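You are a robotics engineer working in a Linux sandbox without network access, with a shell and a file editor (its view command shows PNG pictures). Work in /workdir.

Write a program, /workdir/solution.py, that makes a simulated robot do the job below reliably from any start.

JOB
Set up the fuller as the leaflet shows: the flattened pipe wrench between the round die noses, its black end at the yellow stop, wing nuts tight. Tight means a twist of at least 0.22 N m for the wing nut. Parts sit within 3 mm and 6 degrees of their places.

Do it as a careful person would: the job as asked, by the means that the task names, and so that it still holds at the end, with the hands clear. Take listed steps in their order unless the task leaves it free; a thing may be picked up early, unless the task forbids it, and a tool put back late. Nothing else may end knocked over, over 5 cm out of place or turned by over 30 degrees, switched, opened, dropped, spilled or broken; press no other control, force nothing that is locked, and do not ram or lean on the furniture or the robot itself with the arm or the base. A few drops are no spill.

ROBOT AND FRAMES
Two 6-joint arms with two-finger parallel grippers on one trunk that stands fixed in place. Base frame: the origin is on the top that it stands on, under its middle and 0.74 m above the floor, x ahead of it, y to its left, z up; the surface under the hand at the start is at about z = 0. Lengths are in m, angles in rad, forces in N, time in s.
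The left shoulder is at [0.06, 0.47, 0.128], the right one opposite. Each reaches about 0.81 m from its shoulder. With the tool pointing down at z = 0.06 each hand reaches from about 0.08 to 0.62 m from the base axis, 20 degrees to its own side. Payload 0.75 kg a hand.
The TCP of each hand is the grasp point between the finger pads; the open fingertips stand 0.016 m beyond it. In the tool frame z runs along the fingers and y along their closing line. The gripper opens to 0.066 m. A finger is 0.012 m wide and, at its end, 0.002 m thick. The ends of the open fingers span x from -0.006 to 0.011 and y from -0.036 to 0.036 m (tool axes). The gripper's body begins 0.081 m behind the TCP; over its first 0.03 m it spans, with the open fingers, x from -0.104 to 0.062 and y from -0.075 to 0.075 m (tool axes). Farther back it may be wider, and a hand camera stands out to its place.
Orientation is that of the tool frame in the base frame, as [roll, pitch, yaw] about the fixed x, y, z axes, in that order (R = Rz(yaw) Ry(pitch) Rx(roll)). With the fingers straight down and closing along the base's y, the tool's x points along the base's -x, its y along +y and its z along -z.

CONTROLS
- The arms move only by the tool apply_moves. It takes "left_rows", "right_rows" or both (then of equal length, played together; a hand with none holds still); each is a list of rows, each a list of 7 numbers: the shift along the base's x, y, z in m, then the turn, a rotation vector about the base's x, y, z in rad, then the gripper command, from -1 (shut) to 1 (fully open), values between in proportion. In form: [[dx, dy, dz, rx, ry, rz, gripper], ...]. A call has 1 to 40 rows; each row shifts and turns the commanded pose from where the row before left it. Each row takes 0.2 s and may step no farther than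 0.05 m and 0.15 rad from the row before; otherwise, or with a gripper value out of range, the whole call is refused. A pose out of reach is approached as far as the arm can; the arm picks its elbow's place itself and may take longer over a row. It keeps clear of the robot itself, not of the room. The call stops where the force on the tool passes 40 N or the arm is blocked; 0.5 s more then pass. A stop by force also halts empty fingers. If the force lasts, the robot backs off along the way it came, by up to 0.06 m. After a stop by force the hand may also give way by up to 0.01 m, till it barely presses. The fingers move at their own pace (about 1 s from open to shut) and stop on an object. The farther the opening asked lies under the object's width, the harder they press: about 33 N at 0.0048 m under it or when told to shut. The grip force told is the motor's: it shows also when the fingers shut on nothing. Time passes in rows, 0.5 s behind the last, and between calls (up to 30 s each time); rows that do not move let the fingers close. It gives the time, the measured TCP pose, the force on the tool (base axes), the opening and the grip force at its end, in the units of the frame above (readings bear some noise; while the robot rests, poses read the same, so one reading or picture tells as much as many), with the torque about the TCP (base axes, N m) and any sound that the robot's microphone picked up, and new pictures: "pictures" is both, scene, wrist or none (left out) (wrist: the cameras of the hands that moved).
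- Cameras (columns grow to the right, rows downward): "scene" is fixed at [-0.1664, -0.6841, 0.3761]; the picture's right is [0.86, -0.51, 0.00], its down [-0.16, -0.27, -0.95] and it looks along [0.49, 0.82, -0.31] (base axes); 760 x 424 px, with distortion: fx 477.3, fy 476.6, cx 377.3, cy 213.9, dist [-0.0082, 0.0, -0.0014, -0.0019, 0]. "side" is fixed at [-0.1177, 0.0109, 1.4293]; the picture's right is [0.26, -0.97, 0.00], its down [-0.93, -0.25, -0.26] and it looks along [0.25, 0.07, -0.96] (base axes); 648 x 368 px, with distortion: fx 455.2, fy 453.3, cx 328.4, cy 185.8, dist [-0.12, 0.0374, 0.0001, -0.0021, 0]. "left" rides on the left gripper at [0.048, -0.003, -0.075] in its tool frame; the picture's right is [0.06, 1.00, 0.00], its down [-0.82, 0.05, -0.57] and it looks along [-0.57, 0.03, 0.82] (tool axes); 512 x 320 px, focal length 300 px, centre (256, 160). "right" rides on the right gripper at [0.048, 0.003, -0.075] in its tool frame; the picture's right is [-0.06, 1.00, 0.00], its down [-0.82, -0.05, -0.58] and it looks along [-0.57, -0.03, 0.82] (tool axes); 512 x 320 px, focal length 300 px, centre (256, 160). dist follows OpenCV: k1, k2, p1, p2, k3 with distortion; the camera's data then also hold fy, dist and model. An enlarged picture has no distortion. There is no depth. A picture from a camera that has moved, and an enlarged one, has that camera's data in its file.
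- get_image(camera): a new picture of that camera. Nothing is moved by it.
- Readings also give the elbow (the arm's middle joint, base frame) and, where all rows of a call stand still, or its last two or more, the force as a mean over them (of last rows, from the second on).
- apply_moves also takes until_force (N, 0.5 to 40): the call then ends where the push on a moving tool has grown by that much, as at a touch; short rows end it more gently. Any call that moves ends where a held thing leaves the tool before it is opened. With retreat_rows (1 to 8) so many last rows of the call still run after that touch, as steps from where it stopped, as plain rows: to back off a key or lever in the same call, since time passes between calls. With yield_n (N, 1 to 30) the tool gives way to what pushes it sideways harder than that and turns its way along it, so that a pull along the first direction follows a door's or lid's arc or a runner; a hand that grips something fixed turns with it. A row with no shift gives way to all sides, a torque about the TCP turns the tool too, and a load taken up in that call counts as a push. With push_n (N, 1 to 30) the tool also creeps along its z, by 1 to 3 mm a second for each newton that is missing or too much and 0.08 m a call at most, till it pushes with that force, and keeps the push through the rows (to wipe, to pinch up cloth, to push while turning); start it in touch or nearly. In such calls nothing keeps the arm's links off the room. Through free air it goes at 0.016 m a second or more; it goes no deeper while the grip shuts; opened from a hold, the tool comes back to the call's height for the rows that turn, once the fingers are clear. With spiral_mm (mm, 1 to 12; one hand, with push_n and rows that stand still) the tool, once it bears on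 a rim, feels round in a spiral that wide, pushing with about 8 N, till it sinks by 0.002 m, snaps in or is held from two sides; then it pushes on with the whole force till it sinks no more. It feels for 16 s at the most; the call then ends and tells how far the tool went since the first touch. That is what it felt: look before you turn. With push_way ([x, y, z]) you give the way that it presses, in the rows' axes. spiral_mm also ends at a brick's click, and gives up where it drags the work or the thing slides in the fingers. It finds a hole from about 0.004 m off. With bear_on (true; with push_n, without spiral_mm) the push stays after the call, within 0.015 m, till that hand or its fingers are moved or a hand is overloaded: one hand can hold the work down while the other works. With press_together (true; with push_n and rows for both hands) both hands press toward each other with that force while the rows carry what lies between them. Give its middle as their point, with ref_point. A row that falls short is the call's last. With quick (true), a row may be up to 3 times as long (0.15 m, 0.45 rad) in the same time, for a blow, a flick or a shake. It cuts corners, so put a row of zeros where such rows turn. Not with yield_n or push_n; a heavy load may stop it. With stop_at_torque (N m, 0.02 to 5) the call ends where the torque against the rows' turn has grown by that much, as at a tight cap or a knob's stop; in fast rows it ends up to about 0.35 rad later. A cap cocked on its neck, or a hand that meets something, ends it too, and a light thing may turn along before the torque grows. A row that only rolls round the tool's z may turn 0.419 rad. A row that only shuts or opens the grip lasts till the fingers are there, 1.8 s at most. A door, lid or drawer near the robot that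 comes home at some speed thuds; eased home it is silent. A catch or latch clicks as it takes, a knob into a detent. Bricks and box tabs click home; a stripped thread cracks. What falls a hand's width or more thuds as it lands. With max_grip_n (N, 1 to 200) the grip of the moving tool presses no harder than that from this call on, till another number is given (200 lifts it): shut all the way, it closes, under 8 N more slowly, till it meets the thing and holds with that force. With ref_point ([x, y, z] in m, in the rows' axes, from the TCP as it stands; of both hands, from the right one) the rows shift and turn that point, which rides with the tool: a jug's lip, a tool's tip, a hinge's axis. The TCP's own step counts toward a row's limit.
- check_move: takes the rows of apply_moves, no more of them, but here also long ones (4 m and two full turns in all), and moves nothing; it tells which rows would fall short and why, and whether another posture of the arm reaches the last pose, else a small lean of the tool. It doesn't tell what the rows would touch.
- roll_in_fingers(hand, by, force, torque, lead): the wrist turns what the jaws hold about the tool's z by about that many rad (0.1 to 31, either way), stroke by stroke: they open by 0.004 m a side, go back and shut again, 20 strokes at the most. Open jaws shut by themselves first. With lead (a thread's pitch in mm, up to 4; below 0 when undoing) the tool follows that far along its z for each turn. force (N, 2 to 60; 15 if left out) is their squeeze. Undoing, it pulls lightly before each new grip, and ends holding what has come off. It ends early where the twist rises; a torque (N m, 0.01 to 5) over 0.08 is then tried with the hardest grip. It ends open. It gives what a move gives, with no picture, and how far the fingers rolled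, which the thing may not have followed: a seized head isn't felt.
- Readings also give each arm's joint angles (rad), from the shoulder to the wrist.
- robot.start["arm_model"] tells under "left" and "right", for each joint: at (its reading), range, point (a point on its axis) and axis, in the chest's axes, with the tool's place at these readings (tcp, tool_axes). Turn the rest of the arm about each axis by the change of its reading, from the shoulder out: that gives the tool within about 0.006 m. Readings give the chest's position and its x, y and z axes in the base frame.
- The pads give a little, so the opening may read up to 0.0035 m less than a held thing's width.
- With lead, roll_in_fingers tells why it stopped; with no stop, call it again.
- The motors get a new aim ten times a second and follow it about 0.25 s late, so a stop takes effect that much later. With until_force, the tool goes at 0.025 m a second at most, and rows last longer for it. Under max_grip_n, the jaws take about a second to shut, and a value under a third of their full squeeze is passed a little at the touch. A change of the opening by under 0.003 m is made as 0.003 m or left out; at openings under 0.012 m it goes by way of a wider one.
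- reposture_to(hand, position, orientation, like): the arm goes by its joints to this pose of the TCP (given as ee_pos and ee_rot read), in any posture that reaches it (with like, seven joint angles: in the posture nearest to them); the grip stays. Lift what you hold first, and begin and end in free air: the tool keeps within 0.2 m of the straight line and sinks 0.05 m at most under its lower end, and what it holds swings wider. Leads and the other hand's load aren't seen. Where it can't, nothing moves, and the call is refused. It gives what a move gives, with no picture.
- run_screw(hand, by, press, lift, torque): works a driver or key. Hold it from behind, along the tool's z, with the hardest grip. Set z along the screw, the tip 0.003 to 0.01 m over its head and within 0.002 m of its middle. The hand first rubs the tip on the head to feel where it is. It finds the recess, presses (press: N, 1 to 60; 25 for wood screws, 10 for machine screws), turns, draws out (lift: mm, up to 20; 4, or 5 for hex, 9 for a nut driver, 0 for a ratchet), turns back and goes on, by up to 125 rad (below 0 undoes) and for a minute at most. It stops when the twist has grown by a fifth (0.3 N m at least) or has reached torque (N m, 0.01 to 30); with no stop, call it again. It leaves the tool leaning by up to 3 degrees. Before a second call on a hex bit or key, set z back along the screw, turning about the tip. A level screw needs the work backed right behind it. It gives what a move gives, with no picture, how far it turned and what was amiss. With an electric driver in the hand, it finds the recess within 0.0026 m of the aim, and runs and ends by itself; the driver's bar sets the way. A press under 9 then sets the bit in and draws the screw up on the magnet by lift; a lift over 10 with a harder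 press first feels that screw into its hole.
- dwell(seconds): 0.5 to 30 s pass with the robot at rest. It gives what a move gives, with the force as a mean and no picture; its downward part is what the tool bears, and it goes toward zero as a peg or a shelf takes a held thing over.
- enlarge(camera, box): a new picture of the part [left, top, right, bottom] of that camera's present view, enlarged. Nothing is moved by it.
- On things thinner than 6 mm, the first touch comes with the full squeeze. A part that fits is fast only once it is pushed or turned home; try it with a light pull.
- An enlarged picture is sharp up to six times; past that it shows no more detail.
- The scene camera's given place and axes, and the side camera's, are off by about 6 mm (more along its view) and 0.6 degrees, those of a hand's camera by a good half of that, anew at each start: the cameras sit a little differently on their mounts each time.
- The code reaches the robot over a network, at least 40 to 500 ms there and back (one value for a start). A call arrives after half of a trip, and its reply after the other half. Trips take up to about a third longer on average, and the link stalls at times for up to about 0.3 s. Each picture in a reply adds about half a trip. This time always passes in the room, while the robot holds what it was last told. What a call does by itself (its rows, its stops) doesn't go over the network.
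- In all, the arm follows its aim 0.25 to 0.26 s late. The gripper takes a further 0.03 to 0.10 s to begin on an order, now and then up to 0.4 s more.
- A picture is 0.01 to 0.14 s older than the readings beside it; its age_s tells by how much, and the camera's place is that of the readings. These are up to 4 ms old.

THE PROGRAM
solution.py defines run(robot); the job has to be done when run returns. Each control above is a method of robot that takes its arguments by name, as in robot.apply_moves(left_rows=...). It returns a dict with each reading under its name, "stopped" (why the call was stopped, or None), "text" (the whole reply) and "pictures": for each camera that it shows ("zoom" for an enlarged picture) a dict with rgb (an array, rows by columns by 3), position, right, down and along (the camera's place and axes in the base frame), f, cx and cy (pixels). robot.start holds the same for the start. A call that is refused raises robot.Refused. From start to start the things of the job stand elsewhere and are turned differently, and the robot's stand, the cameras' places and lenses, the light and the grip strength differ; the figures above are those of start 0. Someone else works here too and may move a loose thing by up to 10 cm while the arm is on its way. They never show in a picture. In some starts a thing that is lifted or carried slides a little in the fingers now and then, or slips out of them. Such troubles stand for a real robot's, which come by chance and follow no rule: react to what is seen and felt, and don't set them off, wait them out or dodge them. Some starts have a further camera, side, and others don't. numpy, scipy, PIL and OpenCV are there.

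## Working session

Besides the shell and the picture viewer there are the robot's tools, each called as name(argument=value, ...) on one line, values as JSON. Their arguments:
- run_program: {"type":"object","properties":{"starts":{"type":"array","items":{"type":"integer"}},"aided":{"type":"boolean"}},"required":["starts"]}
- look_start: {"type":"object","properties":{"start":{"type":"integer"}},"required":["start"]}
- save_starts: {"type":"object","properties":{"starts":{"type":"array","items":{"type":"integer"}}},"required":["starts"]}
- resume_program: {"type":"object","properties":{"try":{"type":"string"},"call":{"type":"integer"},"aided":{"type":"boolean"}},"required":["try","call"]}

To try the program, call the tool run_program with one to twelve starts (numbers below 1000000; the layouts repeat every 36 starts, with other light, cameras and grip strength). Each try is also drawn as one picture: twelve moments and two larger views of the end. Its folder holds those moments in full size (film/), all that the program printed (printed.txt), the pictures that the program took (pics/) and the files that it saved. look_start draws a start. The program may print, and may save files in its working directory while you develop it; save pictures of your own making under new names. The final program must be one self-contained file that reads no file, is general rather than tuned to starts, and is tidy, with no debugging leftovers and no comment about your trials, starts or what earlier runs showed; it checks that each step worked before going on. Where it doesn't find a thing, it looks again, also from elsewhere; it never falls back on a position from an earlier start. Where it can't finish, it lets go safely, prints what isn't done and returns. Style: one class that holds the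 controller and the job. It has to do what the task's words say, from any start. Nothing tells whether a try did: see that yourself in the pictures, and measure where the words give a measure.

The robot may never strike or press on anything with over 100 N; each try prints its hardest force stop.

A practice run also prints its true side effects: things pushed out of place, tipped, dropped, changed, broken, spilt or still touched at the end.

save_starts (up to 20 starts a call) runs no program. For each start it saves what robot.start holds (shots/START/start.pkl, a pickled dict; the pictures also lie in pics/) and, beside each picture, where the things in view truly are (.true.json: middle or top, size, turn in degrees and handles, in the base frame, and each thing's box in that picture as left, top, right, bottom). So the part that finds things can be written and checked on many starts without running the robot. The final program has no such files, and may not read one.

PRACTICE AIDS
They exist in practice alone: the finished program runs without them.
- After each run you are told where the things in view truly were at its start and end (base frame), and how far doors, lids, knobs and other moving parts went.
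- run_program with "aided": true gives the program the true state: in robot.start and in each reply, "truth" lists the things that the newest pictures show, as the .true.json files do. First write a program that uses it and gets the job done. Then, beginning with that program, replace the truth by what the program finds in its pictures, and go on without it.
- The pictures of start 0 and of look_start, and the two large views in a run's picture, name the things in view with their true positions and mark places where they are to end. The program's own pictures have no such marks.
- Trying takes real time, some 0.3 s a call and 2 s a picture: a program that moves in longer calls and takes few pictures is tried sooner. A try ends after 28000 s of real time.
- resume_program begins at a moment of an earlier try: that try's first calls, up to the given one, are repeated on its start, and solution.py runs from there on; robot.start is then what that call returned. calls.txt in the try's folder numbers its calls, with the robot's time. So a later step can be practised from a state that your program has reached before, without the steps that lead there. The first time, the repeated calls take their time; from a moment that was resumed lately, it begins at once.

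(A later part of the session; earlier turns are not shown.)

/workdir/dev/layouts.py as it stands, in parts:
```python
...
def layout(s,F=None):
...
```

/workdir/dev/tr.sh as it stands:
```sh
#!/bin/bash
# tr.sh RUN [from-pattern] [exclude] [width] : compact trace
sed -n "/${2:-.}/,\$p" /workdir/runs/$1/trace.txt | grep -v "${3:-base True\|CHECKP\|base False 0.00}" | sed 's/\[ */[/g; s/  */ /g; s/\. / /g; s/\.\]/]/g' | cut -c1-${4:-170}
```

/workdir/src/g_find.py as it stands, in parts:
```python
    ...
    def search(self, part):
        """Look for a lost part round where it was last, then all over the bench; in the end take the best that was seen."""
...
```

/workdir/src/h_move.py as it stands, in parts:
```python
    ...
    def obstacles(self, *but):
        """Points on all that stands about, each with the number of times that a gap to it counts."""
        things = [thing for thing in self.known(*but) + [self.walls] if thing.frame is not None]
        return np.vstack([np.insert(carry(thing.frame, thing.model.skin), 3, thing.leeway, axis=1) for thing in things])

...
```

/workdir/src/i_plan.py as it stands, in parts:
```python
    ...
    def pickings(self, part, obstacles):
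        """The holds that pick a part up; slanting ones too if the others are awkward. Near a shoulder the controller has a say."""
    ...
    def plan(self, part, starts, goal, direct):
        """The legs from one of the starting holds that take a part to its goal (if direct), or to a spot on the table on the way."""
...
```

```bash
cd /workdir; python3 - <<'E'
import glob,re,numpy as np
def vec(l): return np.array(re.search(r'\[(.*?)\]',l).group(1).split(),float)
H=[];S=[];SP=[]
for f in sorted(glob.glob('runs/0[234]*_start*/trace.txt')):
    run=f.split('/')[1]
    if int(run[:3])<24: continue
    L=open(f).read().splitlines(); leg=None; n=0; low=[]
    for i,l in enumerate(L):
        if ' LEG ' in l:
            m=re.search(r'LEG (.*?) (left|right) \S+ (\S+) (\S+) (\S+)',l); leg=(m.group(1),m.group(4),m.group(5),m.group(3)); n=0; low=[]
        elif ' hover ' in l:
            n+=1
            if n>1: H.append((np.hypot(*vec(l)[:2]),run,leg,n))
        elif ' lower ' in l and leg and leg[3]=='True': low.append(np.hypot(*vec(l)[:2]))
        elif ' spiral ' in l:
            nxt=[x for x in L[i+1:i+40] if re.search('seated|RETRY|SETBACK| spiral ',x)]
            SP.append((run,leg,vec(l)[:3],re.sub(r'\s+',' ',nxt[0])[:50] if nxt else ''))
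        elif ' seated ' in l: S.append((max(low or [0]),np.hypot(*vec(l)[:2]),run,leg))
print('hover2',len(H),np.percentile([h[0] for h in H],[50,90,99]))
for h in sorted(H,key=lambda h:-h[0])[:10]: print(' ',h)
print('seated',len(S),np.percentile([s[0] for s in S],[50,90,99]))
for s in sorted(S,key=lambda h:-h[0])[:12]: print(' ',s)
print('spirals',len(SP))
for s in SP: print(' ',s)
E
```

```text
hover2 550 [ 1.          4.37137296 25.02491123]
  (np.float64(54.92003277493559), '041_start230', ('long die', '14.00', '20.00', 'True'), 4)
  (np.float64(29.80620740718282), '041_start226', ('short die', '44.00', '20.00', 'True'), 3)
  (np.float64(29.69983164935451), '041_start226', ('short die', '44.00', '20.00', 'True'), 7)
  (np.float64(27.159160517217757), '041_start226', ('short die', '44.00', '20.00', 'True'), 5)
  (np.float64(26.290872941003688), '041_start216', ('long die', '14.00', '40.00', 'True'), 7)
  (np.float64(25.682678987987213), '041_start216', ('long die', '14.00', '40.00', 'True'), 8)
  (np.float64(24.3402958075698), '041_start231', ('long die', '44.00', '40.00', 'True'), 2)
  (np.float64(23.573289969794203), '041_start226', ('short die', '44.00', '20.00', 'True'), 4)
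  (np.float64(21.986359407596336), '041_start226', ('short die', '44.00', '20.00', 'True'), 6)
  (np.float64(21.693316943243143), '027_start46', ('short die', '44.00', '20.00', 'True'), 2)
seated 448 [ 1.18731472  2.84732011 11.50803307]
  (np.float64(54.98672567083805), np.float64(54.98672567083805), '041_start230', ('long die', '14.00', '20.00', 'True'))
  (np.float64(33.80014792867037), np.float64(33.80014792867037), '041_start226', ('long die', '14.00', '20.00', 'True'))
  (np.float64(25.76198750096739), np.float64(25.76198750096739), '041_start231', ('long die', '44.00', '40.00', 'True'))
  (np.float64(17.055790805471318), np.float64(1.044030650891055), '024_start36', ('long die', '14.00', '40.00', 'True'))
  (np.float64(13.901438774457844), np.float64(13.901438774457844), '025_start102', ('wing nut', '44.00', '40.00', 'True'))
  (np.float64(8.809086218218097), np.float64(8.809086218218097), '027_start37', ('short die', '44.00', '10.00', 'True'))
  (np.float64(6.105735008989499), np.float64(0.7810249675906654), '041_start223', ('sleeve', '22.00', '0.00', 'True'))
  (np.float64(6.0835844697020525), np.float64(4.904079934095691), '035_start116', ('long die', '44.00', '40.00', 'True'))
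  (np.float64(5.375872022286245), np.float64(0.223606797749979), '035_start116', ('sleeve', '22.00', '30.00', 'True'))
  (np.float64(5.249761899362675), np.float64(1.019803902718557), '030_start121', ('sleeve', '22.00', '30.00', 'True'))
  (np.float64(5.239274758971894), np.float64(3.757658845611187), '030_start109', ('sleeve', '22.00', '60.00', 'True'))
  (np.float64(5.091168824543142), np.float64(1.2165525060596438), '041_start223', ('long die', '44.00', '0.00', 'True'))
spirals 158
  ('024_start36', ('long die', '14.00', '40.00', 'True'), array([ 1.7,  8.7, 37.2]), '534 977s spiral [ 1.8 11.7 36.4 -5.4 -4.5 1.2]')
  ('024_start36', ('long die', '14.00', '40.00', 'True'), array([ 1.8, 11.7, 36.4]), '534 977s RETRY')
  ('024_start37', ('long die', '44.00', '0.00', 'True'), array([ 0.4, -0.2,  0.3]), '543 950s seated [ 0.3 -0.6 -0.2 7. -0.8 -4.7]')
  ('024_start38', ('stock rest', '42.00', '20.00', 'True'), array([-0. ,  0.1,  0.6]), '84 157s seated [ 0.1 0.2 0.6 4.8 -0.2 -2.9]')
  ('024_start38', ('wing nut', '44.00', '20.00', 'True'), array([-0.1,  1.3,  2.3]), '470 861s RETRY')
  ('024_start38', ('wing nut', '44.00', '20.00', 'True'), array([ 0.1, -0.2, -0.2]), '482 881s seated [-0.1 -0.5 -0.3 5.6 -3.7 2.4]')
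  ('024_start38', ('long die', '44.00', '0.00', 'True'), array([1.3, 1.3, 6.6]), '599 1124s seated [ 0.9 0.8 -0.4 4.4 -4. 1.7]')
  ('024_start40', ('guide', '55.60', '0.00', 'True'), array([-0.4, -1.2,  7. ]), '320 497s seated [ -0.2 -0.6 0. -14.1 9.2 7. ]')
  ('024_start41', ('sleeve', '22.00', '10.00', 'True'), array([0.3, 2.5, 0.4]), '200 309s seated [ 0.6 0.3 -0. 1.3 1.1 1.4]')
  ('024_start42', ('short die', '44.00', '10.00', 'True'), array([ 1.3,  0.5, -1.8]), '57 103s seated [ 1.3 0.5 -1.8 2.3 -2.8 -0.7]')
  ('024_start42', ('guide', '55.60', '10.00', 'True'), array([ 0.1, -0.9,  2.1]), '232 363s seated [ 0.9 -1.1 -0.5 -10. -5.2 1.6]')
  ('024_start44', ('short die', '44.00', '30.00', 'True'), array([ 0.2, -0.3, -2.2]), '85 154s seated [ 0.3 -0.1 -2.3 5.9 -8. 4.7]')
  ('024_start45', ('short die', '44.00', '10.00', 'True'), array([ 2.3,  0.5, -0.7]), '56 102s seated [ 2.1 0.6 -0.5 -0.9 -2. -0.4]')
  ('024_start45', ('sleeve', '22.00', '20.00', 'True'), array([ 1.1,  0.9, -2.2]), '190 326s seated [ 1. 0.4 -2.1 4.5 -3.9 -3.7]')
  ('024_start45', ('guide', '55.60', '10.00', 'True'), array([ 0.7, -1.6,  3.1]), '228 389s seated [ 1.1 -0.6 0.9 -6.2 -5.4 1.8]')
  ('024_start46', ('short die', '44.00', '20.00', 'True'), array([ 0.8,  5.1, 15.1]), '56 116s RETRY')
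  ('024_start46', ('short die', '44.00', '20.00', 'True'), array([ 3.8,  5.6, 15.2]), '68 145s RETRY')
  ('024_start46', ('short die', '44.00', '20.00', 'True'), array([ 1.4,  1.5, 14.6]), '79 172s RETRY')
  ('024_start46', ('short die', '44.00', '20.00', 'True'), array([ 2.3,  1.8, 14.4]), '90 200s RETRY')
  ('024_start46', ('short die', '44.00', '20.00', 'True'), array([1.1, 0. , 0.1]), '156 300s seated [ 1.3 -0. 0.1 -3.7 -6.1 -2. ]')
  ('024_start46', ('guide', '55.60', '0.00', 'True'), array([ 0.5, -0.2,  4.5]), '317 523s seated [ 0.7 0.1 -0.9 -8. -3.5 -0.5]')
  ('024_start48', ('stock rest', '42.00', '0.00', 'True'), array([-0.2,  0.3,  1.7]), '85 145s seated [-0.3 -0. 1.6 -9.5 -1.1 0.3]')
  ('024_start48', ('guide', '55.60', '10.00', 'True'), array([0.5, 2. , 2.4]), '227 357s seated [ 0.8 0.4 0.1 5.8 -5.3 1.1]')
  ('024_start48', ('wing nut', '44.00', '30.00', 'True'), array([ 0.3, -0.4,  0. ]), '391 661s seated [ 0.2 -0.9 -0.1 3.3 -2.9 1.9]')
  ('024_start48', ('long die', '44.00', '0.00', 'True'), array([0.9, 0.9, 2.2]), '507 893s seated [ 1.1 1.1 0.2 5.4 -1.5 -3. ]')
  ('024_start56', ('guide', '55.60', '0.00', 'True'), array([ 1.1, -1.4,  0.2]), '234 386s seated [ 1.2 -1. -0.4 -6.7 -5.6 1.3]')
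  ('024_start56', ('long die', '44.00', '20.00', 'True'), array([ 1.6, -0.9, 33.2]), '486 902s seated [-0.1 -1.2 -2.9 3.6 1.3 -4. ]')
  ('024_start61', ('stock rest', '42.00', '0.00', 'True'), array([ 0.5,  1. , -0.1]), '82 175s seated [ 0.3 1.2 -0.4 -8.7 -5.2 10. ]')
  ('024_start61', ('guide', '55.60', '0.00', 'True'), array([ 2.4, -1.8, 14.6]), '244 460s seated [ 1.1 -0.7 0.8 -0.3 6.6 -2.5]')
  ('024_start61', ('long die', '44.00', '20.00', 'True'), array([-3. ,  0.1,  1.2]), '497 1008s seated [-1.8 -0.5 0.7 2.6 -3.5 -1.7]')
  ('025_start102', ('stock rest', '42.00', '10.00', 'True'), array([-1. ,  0.4,  0.7]), '87 176s seated [-0.3 -0.3 0.2 -2.9 -3.9 0.2]')
  ('025_start102', ('sleeve', '22.00', '0.00', 'True'), array([-0. , -0.5,  0.4]), '199 389s seated [ 0.4 -0.7 -0.1 -2.3 -7. -2.8]')
  ('025_start102', ('guide', '55.60', '0.00', 'True'), array([ 1.2, -2. , -0.3]), '296 533s seated [ 1.1 -0.6 -2.3 0.7 1.3 4.5]')
  ('025_start102', ('wing nut', '44.00', '40.00', 'True'), array([ 0.2, 12.7, -3.1]), '439 874s seated [-0.2 13.9 -7.1 3.7 -1.2 -0.7]')
  ('025_start104', ('short die', '44.00', '10.00', 'True'), array([ 0.9,  0.1, -0.3]), '59 124s seated [ 1.2 0.6 -0.3 9.5 -2.3 1.1]')
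  ('025_start104', ('stock rest', '42.00', '0.00', 'True'), array([-0.9,  0. ,  0.5]), '92 182s seated [-0.6 -0.1 0.1 -6.9 -0.3 -0.8]')
  ('025_start104', ('wing nut', '20.40', '0.00', 'True'), array([ 0.9,  0.4, -1.7]), '275 506s seated [ 0.8 0.4 -1.7 2.4 -5.1 1.3]')
  ('025_start104', ('wing nut', '44.00', '30.00', 'True'), array([-0. ,  2.3,  3.5]), '394 772s RETRY')
  ('025_start104', ('wing nut', '44.00', '30.00', 'True'), array([0. , 0.3, 0.8]), '407 796s seated [-0.1 -0.1 0.8 5.7 -3.7 2.7]')
  ('025_start104', ('long die', '44.00', '20.00', 'True'), array([-1.1,  0.8, -2.5]), '525 1068s seated [-1.5 -0.2 -2.9 0.3 -1. -0.6]')
  ('025_start73', ('guide', '55.60', '0.00', 'True'), array([-0.2, -1.3,  2. ]), '347 464s seated [ 0.7 -0.7 -1.8 -7.2 1.3 2. ]')
  ('025_start73', ('long die', '44.00', '0.00', 'True'), array([ 0.9,  1.4, -2. ]), '627 963s seated [ 0.7 1.1 -2. 2.1 -2.6 1.8]')
  ('025_start75', ('stock rest', '42.00', '10.00', 'True'), array([-0.6, -0.1, -0.2]), '91 145s seated [-0.7 -0.3 -0.2 -4.6 1.3 0.4]')
  ('025_start80', ('short die', '44.00', '30.00', 'True'), array([2.8, 0.6, 0.8]), '85 162s seated [ 2.6 0.5 0.8 -4.2 -3.4 -1.9]')
  ('025_start83', ('guide', '55.60', '0.00', 'True'), array([ 0.7, -1.1,  1. ]), '366 407s seated [ 1.3 -1.1 -1.3 -7.3 -2.8 2.4]')
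  ('025_start83', ('wing nut', '20.40', '0.00', 'True'), array([-0.4, -0.2, -0.1]), '437 467s seated [-0.5 -0.4 -0.2 9.9 -7.5 1.3]')
  ('025_start84', ('wing nut', '20.40', '20.00', 'True'), array([-0.1, -0.4,  0.5]), '321 473s seated [-0. -0.4 0.5 7.5 -8.3 -0.6]')
  ('025_start85', ('sleeve', '22.00', '30.00', 'True'), array([-1.1,  1.6, 63.5]), '227 292s seated [ 0.7 0.4 -0.4 8.2 -4.4 -4.5]')
  ('025_start85', ('guide', '55.60', '10.00', 'True'), array([ 1.7, -0.5, -1.8]), '262 362s seated [ 0.9 0.1 -1.4 -13.9 -0.6 -3.6]')
  ('025_start90', ('short die', '44.00', '10.00', 'True'), array([ 2.2,  0.2, -1.7]), '117 214s seated [ 1.6 -0.6 -2.1 4.1 2.2 -3.6]')
  ('025_start97', ('stock rest', '42.00', '0.00', 'True'), array([-0.1,  0.6,  0.7]), '87 147s seated [ 0. -0. 0.5 -7.5 -4.1 2.7]')
  ('025_start97', ('sleeve', '22.00', '0.00', 'True'), array([ 0.9,  1.2, 13.7]), '206 295s seated [-0.5 -1.5 -1.9 -3.2 0.7 1. ]')
  ('025_start97', ('long die', '44.00', '20.00', 'True'), array([ 0.2, -0.1, 16.7]), '567 871s seated [-0.2 -1.4 -0.9 -6.9 3.3 5.7]')
  ('025_start99', ('guide', '55.60', '0.00', 'True'), array([ 0.8, -1.2,  0.9]), '273 389s seated [ 0.9 -0.7 -2.5 -3.2 0.8 2.7]')
  ('025_start99', ('long die', '44.00', '0.00', 'True'), array([ 1. , -0.9,  4.7]), '554 927s seated [ 0.2 -1.3 -1.8 3.4 -0.6 -2. ]')
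  ('027_start37', ('short die', '44.00', '10.00', 'True'), array([ 4.5, -8.1,  3.8]), '94 160s seated [ 6.8 -5.6 2.4 9.4 -6.1 -3.4]')
  ('027_start42', ('wing nut', '20.40', '0.00', 'True'), array([-0.4, -0.5,  0.6]), '638 846s seated [-0.4 -0.4 0.4 11.7 -6.4 -0. ]')
  ('030_start102', ('stock rest', '42.00', '10.00', 'True'), array([-0.6,  0.4,  0.6]), '91 183s seated [ -0.4 0. 0.6 -10.1 1.8 -1.8]')
  ('030_start102', ('wing nut', '20.40', '0.00', 'True'), array([ 0.1,  0.3, -1.5]), '264 513s seated [ 0.4 0.2 -3.1 11.6 -3.8 4. ]')
  ('030_start102', ('wing nut', '44.00', '30.00', 'True'), array([-0. ,  3.6, -2.1]), '398 804s seated [ 0.3 3. -1.8 4.5 -0.5 -6.1]')
  ('030_start102', ('long die', '14.00', '20.00', 'True'), array([ 0.6,  2.8, -1.3]), '543 1129s seated [ 0.6 1.1 -1.8 -1.9 0.7 2.1]')
  ('030_start109', ('short die', '44.00', '10.00', 'True'), array([ 1.6,  0.6, -0.8]), '53 109s seated [ 1.6 0.2 -1.5 1. -0.6 1.3]')
  ('030_start109', ('stock rest', '42.00', '10.00', 'True'), array([ 0.4, -0.3, -0.4]), '89 161s seated [ 0.5 -0.3 -0.4 -3.5 1.8 -1.2]')
  ('030_start109', ('sleeve', '22.00', '60.00', 'True'), array([ 0.9,  3.8, 34.1]), '342 464s seated [ 1.6 3.4 0.3 17.9 -6.3 11.2]')
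  ('030_start109', ('guide', '55.60', '0.00', 'True'), array([ 1.2, -0. ,  0.5]), '475 655s seated [ 1.1 -0.1 -2. -5.9 -1.7 -1.6]')
  ('030_start109', ('wing nut', '20.40', '0.00', 'True'), array([-1. ,  0.3,  0. ]), '516 706s seated [-1. 0.2 -0.2 2.2 -4.8 -1.2]')
  ('030_start109', ('long die', '44.00', '0.00', 'True'), array([ 0.5,  0.5, -2.2]), '811 1229s seated [ 0.7 0.4 -2.5 11.5 -2.5 -5.5]')
  ('030_start114', ('short die', '44.00', '10.00', 'True'), array([ 1.3, -0.3, -0.6]), '59 100s seated [ 1.4 -0.2 -0.6 2.9 -6.7 0.3]')
  ('030_start114', ('stock rest', '42.00', '0.00', 'True'), array([0.4, 0.9, 0.9]), '87 138s seated [ 0.3 0.8 0.7 -0.7 -2.5 -3.3]')
  ('030_start114', ('long die', '44.00', '0.00', 'True'), array([ 0.3,  0.6, -1.6]), '590 859s seated [ 0.4 0.3 -1.8 2.1 -4.2 -0.5]')
  ('030_start117', ('sleeve', '22.00', '20.00', 'True'), array([ 1. ,  2.8, 37.9]), '232 343s spiral [ 0.7 -1.3 -2. -37.3 -4.8 7.1]')
  ('030_start117', ('sleeve', '22.00', '20.00', 'True'), array([ 0.7, -1.3, -2. ]), '233 345s seated [ 0.8 0.1 -1.9 3.2 -3.4 -1.5]')
  ('030_start117', ('wing nut', '20.40', '0.00', 'True'), array([-0.7, -0.2,  0.1]), '336 467s seated [-0.6 0.2 0.1 8.4 -5.4 -0.8]')
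  ('030_start121', ('sleeve', '22.00', '30.00', 'True'), array([-0.4,  0.1, -0.1]), '246 392s seated [ 0.2 1. -0.2 3.2 -6.2 -1.5]')
  ('030_start121', ('guide', '55.60', '10.00', 'True'), array([ 0.3, -0.8,  1.9]), '284 466s seated [ 0. -0.5 -0. 8.7 -5.1 3.4]')
  ('030_start63', ('guide', '55.60', '0.00', 'True'), array([ 0.8, -0.6, -0.7]), '273 399s seated [ 0.7 -0.7 -1.1 -15.5 -5.9 1. ]')
  ('030_start74', ('sleeve', '22.00', '0.00', 'True'), array([-0.1, -0.1,  0.9]), '253 490s seated [ 0.1 -0.7 -1.1 7. -3.1 -2.4]')
  ('030_start74', ('guide', '25.60', '20.00', 'True'), array([-1.2, -0. , -0.4]), '352 629s seated [ -0.6 0.5 -0.3 -12. -1. 4.6]')
  ('030_start74', ('wing nut', '20.40', '0.00', 'True'), array([-0.1, -0.4, -0.2]), '410 699s seated [-0.1 -0.6 -0.3 2.4 -3.5 -0.2]')
  ('030_start74', ('long die', '44.00', '0.00', 'True'), array([ 0.7,  1.2, -1.8]), '748 1282s seated [ 0.9 1.2 -2. 2.8 -1.1 -0.1]')
  ('030_start84', ('stock rest', '42.00', '0.00', 'True'), array([-0.5,  0.4,  1.4]), '92 160s seated [-0.7 -0.3 1.4 -9.6 -1.8 -0.7]')
  ('030_start84', ('sleeve', '22.00', '0.00', 'True'), array([1.7, 2.8, 0.1]), '184 318s seated [ 0.3 0.3 -0.4 -1.4 5. -0.5]')
  ('030_start84', ('sleeve', '22.00', '30.00', 'True'), array([ 0.8, -0.3, 36.8]), '236 428s seated [0.6 0.1 0.3 3.8 1.4 8.7]')
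  ('030_start84', ('wing nut', '44.00', '30.00', 'True'), array([0.2, 2.4, 2.3]), '500 797s seated [ 0.3 3.5 -0.2 4.4 -5. 3.3]')
  ('030_start84', ('long die', '44.00', '0.00', 'True'), array([ 2. ,  2.1, -2.3]), '617 1037s seated [ 1.9 1.4 -2.3 2.6 -4.9 -1.7]')
  ('030_start85', ('sleeve', '22.00', '0.00', 'True'), array([ 1.1,  0.9, -0.7]), '191 257s seated [ 0.8 0.6 -2. 6.2 -3.2 2.3]')
  ('030_start85', ('sleeve', '22.00', '30.00', 'True'), array([ 0.8,  0.5, 19.2]), '244 318s seated [ 0.2 -0.9 -2.1 -8. 3.1 0. ]')
  ('030_start85', ('wing nut', '44.00', '20.00', 'True'), array([-0.3,  4.2, -3.7]), '505 670s seated [-0.3 3.6 -3.7 -0.5 -5.2 -2.8]')
  ('030_start85', ('long die', '44.00', '0.00', 'True'), array([ 1.4,  2.8, -3.1]), '631 905s seated [ 1.6 1.3 -3.4 -4.4 -2. -1.4]')
  ('030_start90', ('stock rest', '42.00', '10.00', 'True'), array([ 0.5,  0.4, -0.7]), '195 347s seated [ 0.5 0.1 -0.8 -1.8 -1.7 1. ]')
  ('030_start90', ('guide', '55.60', '0.00', 'True'), array([ 1. , -0.9,  1.1]), '387 572s seated [ 1.2 -0.6 -0.7 -11.5 -2.1 1.8]')
  ('034_start75', ('guide', '55.60', '0.00', 'True'), array([-0.1, -1. ,  2.4]), '538 966s seated [ 0.8 -0.8 -1.4 -5.8 2. 0.6]')
  ('034_start80', ('short die', '44.00', '30.00', 'True'), array([ 0.6, -0.5, -0.1]), '72 136s seated [ 0.9 0.2 -0.4 7.2 -4. -0.2]')
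  ('034_start80', ('wing nut', '44.00', '10.00', 'True'), array([-0.3,  0.2,  0.4]), '467 572s seated [-0.3 0.2 0.4 5.7 -4.7 -1.6]')
  ('034_start80', ('wing nut', '20.40', '40.00', 'True'), array([-0.6,  0.1,  0.2]), '588 802s seated [-0.6 0.2 0.2 -7.6 3. -6.5]')
  ('034_start80', ('long die', '44.00', '40.00', 'True'), array([ 0.8, -0.4, 32.6]), '711 1037s seated [ 1. -0.6 0. 1. -0.1 -2.5]')
  ('035_start111', ('short die', '44.00', '10.00', 'True'), array([ 1.3, -0.3, -0.9]), '63 108s seated [ 2.1 -0.2 -1.4 3.1 -1.8 1.1]')
  ('035_start116', ('sleeve', '22.00', '0.00', 'True'), array([ 1.8, -1.9, 64.1]), '311 300s seated [-0.3 0.1 -0.1 0.1 0.9 0.3]')
  ('035_start116', ('sleeve', '22.00', '30.00', 'True'), array([ 3.1,  5.5, 63.8]), '374 421s spiral [ 0.5 0.3 -1.1 -2.3 3.6 1.1]')
  ('035_start116', ('sleeve', '22.00', '30.00', 'True'), array([ 0.5,  0.3, -1.1]), '375 422s seated [ 0.2 -0.1 -1.2 -5.6 4.5 -0.7]')
  ('035_start116', ('wing nut', '44.00', '10.00', 'True'), array([ 0.4, -0.7, -0.8]), '466 561s seated [ 0.5 -0.9 -0.8 5.2 -6.3 1.4]')
  ('035_start116', ('long die', '44.00', '40.00', 'True'), array([ 4.6, -0.3, 24.1]), '730 1011s seated [ 4.6 -1.7 -1.1 -7.2 13.1 -2.5]')
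  ('035_start147', ('sleeve', '22.00', '50.00', 'True'), array([-0.6, -1. , 21.3]), '1004 1579s seated [-0.3 -0.6 -0.8 -6.4 -2.7 -9.6]')
  ('035_start75', ('stock rest', '42.00', '10.00', 'True'), array([-0.3, -0.3,  0.6]), '305 510s seated [-0.4 -0.3 0.3 -7.8 2.7 3.8]')
  ('035_start75', ('guide', '55.60', '0.00', 'True'), array([0.6, 0.2, 8.9]), '728 1205s RETRY')
  ('041_start216', ('sleeve', '22.00', '30.00', 'True'), array([ 1.7,  0.1, 41.9]), '392 549s spiral [ 0.1 -0.1 0.8 24.9 -2.1 7.4]')
  ('041_start216', ('sleeve', '22.00', '30.00', 'True'), array([ 0.1, -0.1,  0.8]), '393 550s seated [-0.2 -0.6 0.7 7.7 -2.7 6.6]')
  ('041_start216', ('long die', '14.00', '40.00', 'True'), array([ 2.3,  0.7, 32.6]), '877 1238s spiral [ 2.7 6.3 33.5 6.2 -8.4 -7.2]')
  ('041_start216', ('long die', '14.00', '40.00', 'True'), array([ 2.7,  6.3, 33.5]), '877 1238s RETRY')
  ('041_start216', ('long die', '14.00', '40.00', 'True'), array([ 2.2,  3.9, 33. ]), '890 1285s spiral [ 2.3 0. 32.4 -10.5 -0.4 -35.8]')
  ('041_start216', ('long die', '14.00', '40.00', 'True'), array([ 2.3,  0. , 32.4]), '890 1285s RETRY')
  ('041_start216', ('long die', '14.00', '40.00', 'True'), array([-11.4, -13.1,  36.5]), '903 1317s RETRY')
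  ('041_start216', ('long die', '14.00', '40.00', 'True'), array([-5.7, -4.1, 37. ]), '917 1350s RETRY')
  ('041_start219', ('short die', '44.00', '10.00', 'True'), array([ 1.2,  0.2, -0.6]), '65 101s seated [ 1.5 0.2 -0.4 1.3 -2.1 2. ]')
  ('041_start219', ('guide', '25.60', '0.00', 'True'), array([-0.6, -1.9, -1. ]), '387 569s seated [-0.7 -0.9 -0.9 -4.7 -0.5 -4.9]')
  ('041_start219', ('wing nut', '20.40', '10.00', 'True'), array([-0.2,  0.6,  0. ]), '633 834s seated [-0.3 0.3 -0.2 10.4 -2.6 -3.2]')
  ('041_start219', ('long die', '44.00', '0.00', 'True'), array([ 0.5,  0.4, -2.6]), '762 1050s seated [ 0.4 -0.8 -3.1 -3.7 0.1 -1. ]')
  ('041_start220', ('stock rest', '42.00', '0.00', 'True'), array([-0.4, -0.5,  0.8]), '122 142s seated [ 0.1 -0.7 0.1 -8. -2.8 -0.9]')
  ('041_start220', ('sleeve', '22.00', '30.00', 'True'), array([ 1.2, -1.6, 63.5]), '260 367s spiral [ 2.8 -1. 20.2 -43.1 -72.5 73.4]')
  ('041_start220', ('sleeve', '22.00', '30.00', 'True'), array([ 2.8, -1. , 20.2]), '262 370s seated [ 0.2 -0.6 -0.8 -3.5 6.1 -2.6]')
  ('041_start220', ('wing nut', '20.40', '0.00', 'True'), array([-0.6, -0.3,  0.6]), '377 458s seated [-0.6 -0.4 0.5 4.4 -1. 1.9]')
  ('041_start221', ('short die', '44.00', '10.00', 'True'), array([ 1.3,  0. , -1.1]), '64 106s seated [ 1.2 0.3 -1.1 2.5 -2.2 -1.6]')
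  ('041_start221', ('sleeve', '22.00', '0.00', 'True'), array([-0.6,  0.1, -0.2]), '227 298s seated [-0.6 0. -0.3 3.3 -3.3 1. ]')
  ('041_start221', ('guide', '25.60', '0.00', 'True'), array([ 0.8, -1.3, -0.7]), '346 472s seated [ 0.8 -0.5 -0.9 -3. -0.4 0.2]')
  ('041_start221', ('wing nut', '20.40', '20.00', 'True'), array([ 0.3, -0.2,  1.6]), '622 787s seated [ 0.3 -0.2 1.5 10.6 -6.9 0.7]')
  ('041_start223', ('stock rest', '42.00', '10.00', 'True'), array([ 0. ,  1.1, -0.7]), '99 182s seated [ 0.1 1.2 -0.7 4.4 -1.7 -0.4]')
  ('041_start223', ('sleeve', '22.00', '20.00', 'True'), array([-0.2, -2.2, 27.1]), '268 492s seated [ 0.4 -0. 1. -1.2 0.4 -5.4]')
  ('041_start223', ('sleeve', '22.00', '0.00', 'True'), array([ 2.8,  2.7, 42.7]), '307 563s seated [ 0.6 0.5 2.1 -7.7 2.6 -0.9]')
  ('041_start223', ('guide', '55.60', '10.00', 'True'), array([0.7, 2.1, 2.1]), '401 754s seated [ 1.3 0.7 0.3 3.9 -3.7 0.9]')
  ('041_start223', ('long die', '44.00', '0.00', 'True'), array([ 1.1,  0.5, 12.4]), '800 1399s seated [ 1.2 -0.2 -3.4 -4.7 1.5 -1. ]')
  ('041_start226', ('short die', '44.00', '20.00', 'True'), array([ 25.9, -11. ,   7.8]), '65 150s RETRY')
  ('041_start226', ('short die', '44.00', '20.00', 'True'), array([25.2, -9.3,  7.4]), '80 185s RETRY')
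  ('041_start226', ('short die', '44.00', '20.00', 'True'), array([ 23.4, -10.8,   7.2]), '95 225s RETRY')
  ('041_start226', ('short die', '44.00', '20.00', 'True'), array([ 17.4, -13.2,  17.1]), '108 261s RETRY')
  ('041_start226', ('short die', '44.00', '20.00', 'True'), array([ 0.9, -0.1,  2.1]), '186 417s seated [ 1.1 0.5 2.2 10.3 -4.6 -0.7]')
  ('041_start226', ('stock rest', '42.00', '20.00', 'True'), array([-0.2,  0.1,  0.6]), '218 470s seated [ 0.1 -0.3 0.4 -4.2 5.3 2.7]')
  ('041_start226', ('guide', '25.60', '0.00', 'True'), array([ 0.3, -1.1,  0.1]), '398 793s seated [ 0.3 -0.5 0.1 -5.9 -0.8 2.1]')
  ('041_start226', ('long die', '14.00', '20.00', 'True'), array([-0.4,  7.8, 29.8]), '828 1714s spiral [ 0.4 34.3 2.8 18.6 -6.6 6.1]')
  ('041_start226', ('long die', '14.00', '20.00', 'True'), array([ 0.4, 34.3,  2.8]), '829 1715s seated [ 0.1 33.8 2.5 4.8 -1.2 8.6]')
  ('041_start227', ('stock rest', '42.00', '0.00', 'True'), array([-0.1,  0.2,  0.7]), '93 140s seated [ 0. 0.2 0.6 -1.9 1.4 1.4]')
  ('041_start227', ('long die', '44.00', '20.00', 'True'), array([ 1.4,  0.3, -0.8]), '768 900s seated [ 1.2 0. -1.3 3.3 -3.7 0.7]')
  ('041_start230', ('short die', '44.00', '30.00', 'True'), array([ 3.4, -0.6,  2.2]), '77 119s seated [ 3.2 -0.6 2.1 5.1 -9.3 -1. ]')
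  ('041_start230', ('wing nut', '20.40', '30.00', 'True'), array([1.1, 0.5, 1.9]), '502 783s seated [ 1.2 0.4 1.7 -7.6 -11.5 -2.8]')
  ('041_start230', ('long die', '14.00', '20.00', 'True'), array([ 0.1, -3. , 30.8]), '660 1098s spiral [-0.4 -6.3 28.2 19.1 2.4 24.5]')
  ('041_start230', ('long die', '14.00', '20.00', 'True'), array([-0.4, -6.3, 28.2]), '662 1109s spiral [ -0.1 -7.6 26.6 28.4 -10.2 -45.3')
  ('041_start230', ('long die', '14.00', '20.00', 'True'), array([-0.1, -7.6, 26.6]), '662 1109s RETRY')
  ('041_start230', ('long die', '44.00', '50.00', 'True'), array([ 1. ,  1.2, 15.4]), '772 1314s seated [-0. 1.9 -0.4 3.9 0.4 0.2]')
  ('041_start231', ('guide', '55.60', '0.00', 'True'), array([ 0.2, -2.3,  3.3]), '262 346s seated [ 0.5 -0.7 0.9 -0.5 -2.1 4.4]')
  ('041_start232', ('sleeve', '22.00', '20.00', 'True'), array([-1.6, -3.3, -1. ]), '197 344s seated [ -0.8 -0.8 -1.2 2.6 -10. -6.8]')
  ('041_start232', ('guide', '25.60', '10.00', 'True'), array([-0.1, -1.7, -0.2]), '247 405s seated [-0.2 -1. -0.4 -6.4 -4.7 -4.4]')
  ('041_start232', ('long die', '44.00', '10.00', 'True'), array([ 0.9, -0.6,  9.5]), '600 944s seated [-1.4 -0. 0.8 2.5 -5.8 4.1]')
  ('041_start233', ('wing nut', '44.00', '30.00', 'True'), array([-0.3,  0.6, -0.4]), '385 675s seated [ 0.1 -0.2 -0.8 -7.3 -9.2 5.4]')
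  ('041_start233', ('wing nut', '20.40', '20.00', 'True'), array([1.2, 0.1, 0.9]), '518 928s seated [ 1.2 0.2 0.8 6.1 -9. -1.2]')
  ('041_start235', ('short die', '44.00', '10.00', 'True'), array([-0.2,  1.9, 10.2]), '61 131s RETRY')
  ('041_start235', ('short die', '44.00', '10.00', 'True'), array([-1.7,  3.9,  9.9]), '73 162s RETRY')
  ('041_start235', ('short die', '44.00', '10.00', 'True'), array([ 2.4, -0.7, -1.7]), '90 189s seated [ 1.9 -0.1 -1.6 1.3 -4. 2.7]')
  ('041_start235', ('guide', '55.60', '0.00', 'True'), array([ 1.2, -1. ,  0.7]), '302 552s seated [ 1. -0.6 -0.4 -6.2 0.4 0.2]')
  ('041_start235', ('long die', '44.00', '20.00', 'True'), array([-1.3,  1.7,  5.5]), '578 1117s seated [-1. 0.1 -2.7 -1.4 2.1 0.3]')
```

```bash
cd /workdir; bash dev/tr.sh 041_start226 "CHECKPOINT short die" "base True\|CHECKP\|base False 0.00\|refused" 130 | head -14; echo; bash dev/tr.sh 041_start230 "CHECKPOINT long die" "base True\|CHECKP\|base False 0.00\|refused\|lower\|sight" 150 | head -50;  echo; bash dev/tr.sh 041_start216 "^918 " "base True\|CHECKP\|base False 0.00\|refused\|lower\|sight" 150 | head -30; cat dev/t_plan.py
```

```text
36 63s LEG short die right 1.81 True 44.00 20.00 start 1.02 lean 0 
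40 88s sight short die p0.96 0.82 [0.3 -0.1 0.7 -0 0.2 2.3]
42 91s sight short die p0.96 0.73 [-0.5 0.2 -0.5 -0.4 0.2 1 ]
44 94s sight short die p0.88 0.55 [0.2 0.3 0.8 -0.2 -1.1 0.2]
45 97s grip short die [-1.7 0.3 1.5 -1.2 -0.9 0.7] 43.70 44.00
47 100s held short die 0.41 0.44 0.41 [-0.5 0 -0.3 -0.4 -0.5 0.1]
51 111s held short die 0.24 0.56 SLID 0.56 [-3.5 -0 -2.4 -0 -240.6 0.2]
51 111s hover [-11.7 -0.9 27.9 -4.6 247.5 3.2]
56 118s held short die 0.40 0.41 0.40 [-0 0 -0 0.9 -0.1 -1.1]
56 118s hover [15.9 -7.9 18.5 -8 30.7 -25.5]
61 127s lower [21.3 -8.7 13.5 5.2 -2.3 -42.5] [0.3 -0.6 0.9]
62 129s lower [21.1 -8.2 10.3 5.2 -2.2 -40.2] [-0.2 -0.5 0.9]
63 132s lower [22.9 -7.8 8.2 6.3 -7.2 -35.8] [0.8 11.2 4.7]
64 133s lower [24.7 -5.4 7.7 10.3 -18.8 0 ] [0.4 9.3 8.6]

602 985s LEG long die right 6.20 True 14.00 20.00 start 0.23 lean 0 
612 999s grip long die [0.4 -0.6 -0.5 6.3 -4.4 -0.9] 13.60 14.00
613 1001s stopped stopped in row 4 (right hand): the held thing left the tool; the commanded pose is now the measured one
614 1002s SETBACK it slipped out of the fingers
629 1017s examine [(0.78, [372, -279, 2], [0.0, 0.0, 1.0], 2), (0.22, [387, -300, 7], [-1.0, 0.0, -0.0], 0), (0.14, [298, -199, 10], [-0.3, 0.4, 0.9],
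631 1017s LEG long die right 9.18 True 14.00 20.00 start 1.21 lean 0 
641 1044s grip long die [0.6 0.5 -1 7.7 -1.3 4.9] 13.60 14.00
643 1046s held long die 0.78 0.79 0.78 [-0.2 0.2 -0.4 -4.8 0.3 -1.3]
647 1055s held long die 0.71 0.71 0.71 [-0.1 -0.1 -0.1 2 0.4 0.1]
647 1055s hover [-2.2 -0.9 61 -8.1 11.1 7.2]
650 1059s held long die 0.86 0.87 0.86 [0 0 -0.1 -0.7 -0.1 0.2]
650 1059s hover [-0.4 0.7 51.2 2 -1.7 0.8]
658 1084s spiral [0.1 -3 30.8 19.5 -6.1 -32.5]
660 1098s stopped stopped in row 5 (right hand): it sank and bears again, or is held from two sides; the commanded pose is now the measured one
660 1098s spiral [-0.4 -6.3 28.2 19.1 2.4 24.5]
662 1109s stopped stopped in row 5 (right hand): it sank and bears again, or is held from two sides; the commanded pose is now the measured one
662 1109s spiral [-0.1 -7.6 26.6 28.4 -10.2 -45.3]
662 1109s RETRY
664 1112s held long die 0.36 0.53 SLID 0.53 [18.5 -0.5 1.9 9 346.5 0.5]
664 1112s hover [-0.9 7.8 53.5 363.8 -4.1 -42.7]
669 1120s held long die 0.65 0.66 0.65 [-0 0.1 -0 -1.7 4 1.3]
669 1120s hover [-25 -48.9 50.4 16.3 -7.7 3.7]
676 1134s seated [-27.7 -47.5 -11.5 -14.5 4.5 -3.8]
680 1139s SITS long die 0.11 0.37 SLID off 3.9 0.37 [-0.7 1 -0.3 -48.7 -40.3 -1.5]
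687 1150s SITS long die 0.09 0.21 SLID off 7.2 0.21 [-1.4 1.5 -0.8 -89.8 -78.1 -10.9]
691 1154s SITS long die 0.13 0.23 SLID off 8.5 0.23 [-2.3 0.5 -1.3 -26.6 -138.3 -7.5]
691 1154s SETBACK it does not sit in its place
703 1168s examine [(0.37, [260, -99, 7], [-1.0, 0.0, 0.0], 0), (0.35, [276, -66, 56], [-0.9, 0.1, -0.4], 21), (0.24, [233, 136, 7], [-1.0, -0.0, -0.0]
718 1207s examine [(0.74, [207, -140, 6], [-1.0, -0.0, -0.0], 0), (0.17, [260, -263, 36], [-0.6, 0.8, 0.0], 14), (0.13, [296, -187, 15], [-1.0, 0.2, 0
723 1239s LEG long die left 17.38 False 44.00 20.00 start 3.52 lean 0 
737 1257s grip long die [-1 -0.6 -1.5 1.8 -2.6 -0.2] 43.60 44.00
739 1260s held long die 0.56 0.66 SLID 0.66 [-0.1 -0.1 1.4 2.9 34.3 -0.1]
743 1267s held long die 0.63 0.63 0.63 [0.2 0 0.1 0.2 2.6 0 ]
750 1275s LEG long die left 8.36 True 44.00 50.00 start 5.50 lean 0 
759 1285s grip long die [-1.6 0.6 -1.2 -2 0.2 5.9] 43.60 44.00
761 1288s held long die 0.27 0.46 SLID 0.46 [0.4 0.1 0.2 1.7 39.3 -2.4]
765 1296s held long die 0.57 0.61 0.57 [-0 -0.1 0.1 3 0.2 -0.1]
765 1296s hover [-1.7 -1.6 60.3 2 23.4 1.3]
767 1298s held long die 0.56 0.62 0.56 [-0 -0.1 0 2.6 0.1 0.6]
767 1298s hover [-1 0.6 48.2 4.1 4.1 1.5]
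771 1313s stopped stopped in row 5 (left hand): it sank and bears again, or is held from two sides; the commanded pose is now the measured one
771 1313s spiral [1 1.2 15.4 -29.4 -59 6.9]
772 1314s seated [-0 1.9 -0.4 3.9 0.4 0.2]
776 1320s SITS long die 0.68 0.69 off 1.4 0.68 [-0 0.2 -1 -15.4 -4 -6.7]
780 1327s SITS wrench 0.47 0.48 off 1.4 0.47 [0.4 0.6 -0.2 0.3 -3.6 -23 ]
786 1333s END cpu 228.57

918 1351s SETBACK it does not go in
937 1373s examine [(0.67, [259, 18, 7], [-1.0, 0.0, 0.0], 0), (0.19, [271, 170, 14], [-0.2, 0.4, 0.9], 6), (0.18, [264, 71, 10], [0.0, -0.1, 1.0], 8)]
939 1373s LEG long die left 13.69 False 44.00 0.00 start 1.23 lean 0 
950 1406s grip long die [-1.2 0.6 1 -1 -4.1 -0.4] 43.70 44.00
952 1408s held long die 0.61 0.62 0.61 [0.6 -0.3 -1.2 -1 -10.3 5 ]
952 1408s tight route 3.56
956 1418s held long die 0.63 0.63 0.63 [0.2 -0.1 -0 -0.2 1.7 1.7]
963 1424s LEG long die left 8.11 True 44.00 50.00 start 5.26 lean 0 
975 1436s grip long die [-0.9 -1.3 -0.8 2.7 -3.8 -4.3] 43.70 44.00
977 1438s held long die 0.54 0.55 0.54 [-0.8 0.1 -0.3 -0.1 -1.6 -2.2]
982 1451s held long die 0.40 0.62 SLID 0.62 [0.8 0.4 2.9 -1.9 32.9 -3 ]
982 1451s hover [4.1 -3.2 60.8 0.4 -7.5 1.5]
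987 1456s held long die 0.62 0.63 0.62 [-0 -0.1 0 1.6 0.2 0.7]
987 1456s hover [0.4 0.7 49.4 5.7 -1.3 3 ]
994 1464s seated [1.2 -0.4 -2.1 -8.8 -4.4 1.6]
998 1469s SITS long die 0.75 0.77 off 0.8 0.75 [0.1 -0 -0.6 3.4 8.3 0.5]
1002 1475s SITS wrench 0.55 0.57 off 0.4 0.55 [-0 0 -0 -0.3 0.4 -11.6]
1008 1481s END cpu 233.17
exec(open('/workdir/dev/v.py').read())
import json
NM={'guide':'guide','stock rest':'rest','wrench':'wrench','sleeve':'sleeve','wing nut':'nut','short die':'short','long die':'long'}
def truth_of(s):
    T={}
    for f in glob.glob(f'/workdir/shots/{s}/pics/*.true.json'):
        d=json.load(open(f)); d=d if isinstance(d,list) else d.get('things',d.get('truth'))
        for t in d: T[(t['name'],round(t['centre'][0],2),round(t['centre'][1],2))]=t
    return truth_frames({'truth':list(T.values())})
F0=None
for s in sys.argv[1:]:
    st=pickle.load(open(f'/workdir/shots/{s}/start.pkl','rb')); F=Fitter(Record(start=st)); TR=truth_of(s); t0=time.time()
    used=set()
    for p in F.parts:
        for i,(n,T) in enumerate(TR):
            if n==NM[p.name] and i not in used: p.frame=T; used.add(i); break
    D=dict(TR)
    if 'short' not in D and 'long' in D: D['short']=pose(D['long'][:3,3]+[-.07,.08,0]); D['rack']=pose(D['long'][:3,3]*[1,1,0]+[-.035,.04,0])
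    if 'rack' not in D: print(s,'no rack'); continue
    F.rack.frame=D['rack']; F.base.frame=pose(D['short'][:3,3]*[1,1,0]+[.031,.28,0]); F.leaflet.frame=D.get('leaflet')
    for p in F.parts:
        if p.name in RACK_SLOTS: p.frame=F.rack.frame@RACK_SLOTS[p.name]
    out=[]; F.allowed=lambda *a:True
    for name,kind in F.kinds.items():
        goals=list(kind.goals); parts=[p for p in F.parts if p.name==name and p.frame is not None]
        if len(parts)<len(goals): out.append(name[:5]+':unseen')
        n=0
        while parts and n<6:
            n+=1
            L=[(leg,p,i) for p in parts for i,g in enumerate(goals) for leg in F.plan(p,F.pickings(p,F.obstacles(p)),g,True)]
            if not L: out.append(name[:5]+':NONE'); break
            leg,p,i=min(L,key=lambda x:x[0].cost); p.frame=leg.end.frame
            tl=np.degrees(np.arccos(-(leg.start.frame@leg.grasp.frame)[2,2].clip(-1,1)))
            if leg.cost>(2.5 if leg.goal is not None else 0): out.append('%s:%s%s%.0f/%.0f(%.1f)'%(name[:5]+(' lean%d'%leg.start.lean if leg.start.lean else ''),leg.hand.name[0],'>' if leg.goal is not None else '~',tl,leg.grasp.width*1e3,leg.cost))
            if leg.goal is not None: goals.pop(i); parts=[q for q in parts if q is not p]; p.leeway=3
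    print(s,'%.0fs'%(time.time()-t0),' '.join(out),flush=True)
```

```bash
cd /workdir; cat > /tmp/t_long.py <<'E'
exec(open('/workdir/dev/layouts.py').read().split("if __name__")[0])
FIT=float(sys.argv[1]); seen=set()
for s in range(36):
    F=layout(s)
    if F is None: continue
    key=tuple(F.base.frame[:2,3].round(2))
    if key in seen: continue
    seen.add(key); F.allowed=lambda *a:True; F.walls.frame=F.base.frame
    for name,kind in F.kinds.items():
        if name!='long die':
            for p,g in zip([p for p in F.parts if p.name==name],kind.goals): p.frame=F.base.frame@g; p.leeway=3
    p=[p for p in F.parts if p.name=='long die'][0]
    for g in p.kind.grasps:
        if g.width<0.02: g.fitting=FIT
    out=[]; t0=time.time()
    for n in range(5):
        L=F.plan(p,F.pickings(p,F.obstacles(p)),p.kind.goals[0],True)
        if not L: out.append('NONE'); break
        leg=min(L,key=lambda x:x.cost); p.frame=leg.end.frame; p.floor=0
        tl=[np.degrees(np.arccos(-(h.frame@h.grip)[2,2].clip(-1,1))) for h in (leg.start,leg.end)]
        out.append('%s%s%.0f-%.0f/%.0f(%.1f)%s'%(leg.hand.name[0],'>' if leg.goal is not None else '~',*tl,leg.grasp.width*1e3,leg.cost,'' if leg.goal is not None else str(p.frame[2,:3].round().astype(int))))
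        if leg.goal is not None: break
    print(s,[float(k) for k in key],'%.0fs'%(time.time()-t0),' '.join(out),flush=True)
E
(python3 /tmp/t_long.py 4 > /tmp/o4.txt &  python3 /tmp/t_long.py 30 > /tmp/o30.txt; wait); cat /tmp/o4.txt; echo; cat /tmp/o30.txt
```

```text
0 [0.33, 0.13] 0s r>40-40/14(7.4)
1 [0.28, -0.02] 0s r>0-0/44(0.1)
2 [0.33, -0.07] 0s r>0-0/44(0.0)
4 [0.33, 0.03] 0s r>20-20/44(1.0)
6 [0.33, -0.02] 0s r>0-0/44(0.1)
8 [0.33, 0.08] 0s r>20-20/14(6.1)
10 [0.28, 0.08] 0s r>20-20/14(5.6)
16 [0.28, 0.03] 0s r>10-10/44(0.5)

0 [0.33, 0.13] 46s r~60-30/14(28.0)[ 0 -1  0] r~0-0/14(24.5)[ 0 -1  0] r~0-0/14(24.5)[ 0 -1  0] r~0-0/14(24.5)[ 0 -1  0] r~0-0/14(24.5)[ 0 -1  0]
1 [0.28, -0.02] 0s r>0-0/44(0.1)
2 [0.33, -0.07] 0s r>0-0/44(0.0)
4 [0.33, 0.03] 0s r>20-20/44(1.0)
6 [0.33, -0.02] 0s r>0-0/44(0.1)
8 [0.33, 0.08] 0s r>40-40/44(14.2)
10 [0.28, 0.08] 37s r~60-30/14(28.0)[ 0 -1  0] r~0-0/14(24.5)[ 0 -1  0] r~0-0/14(24.5)[ 0 -1  0] r~0-0/14(24.5)[ 0 -1  0] r~0-0/14(24.5)[ 0 -1  0]
16 [0.28, 0.03] 0s r>10-10/44(0.5)
```

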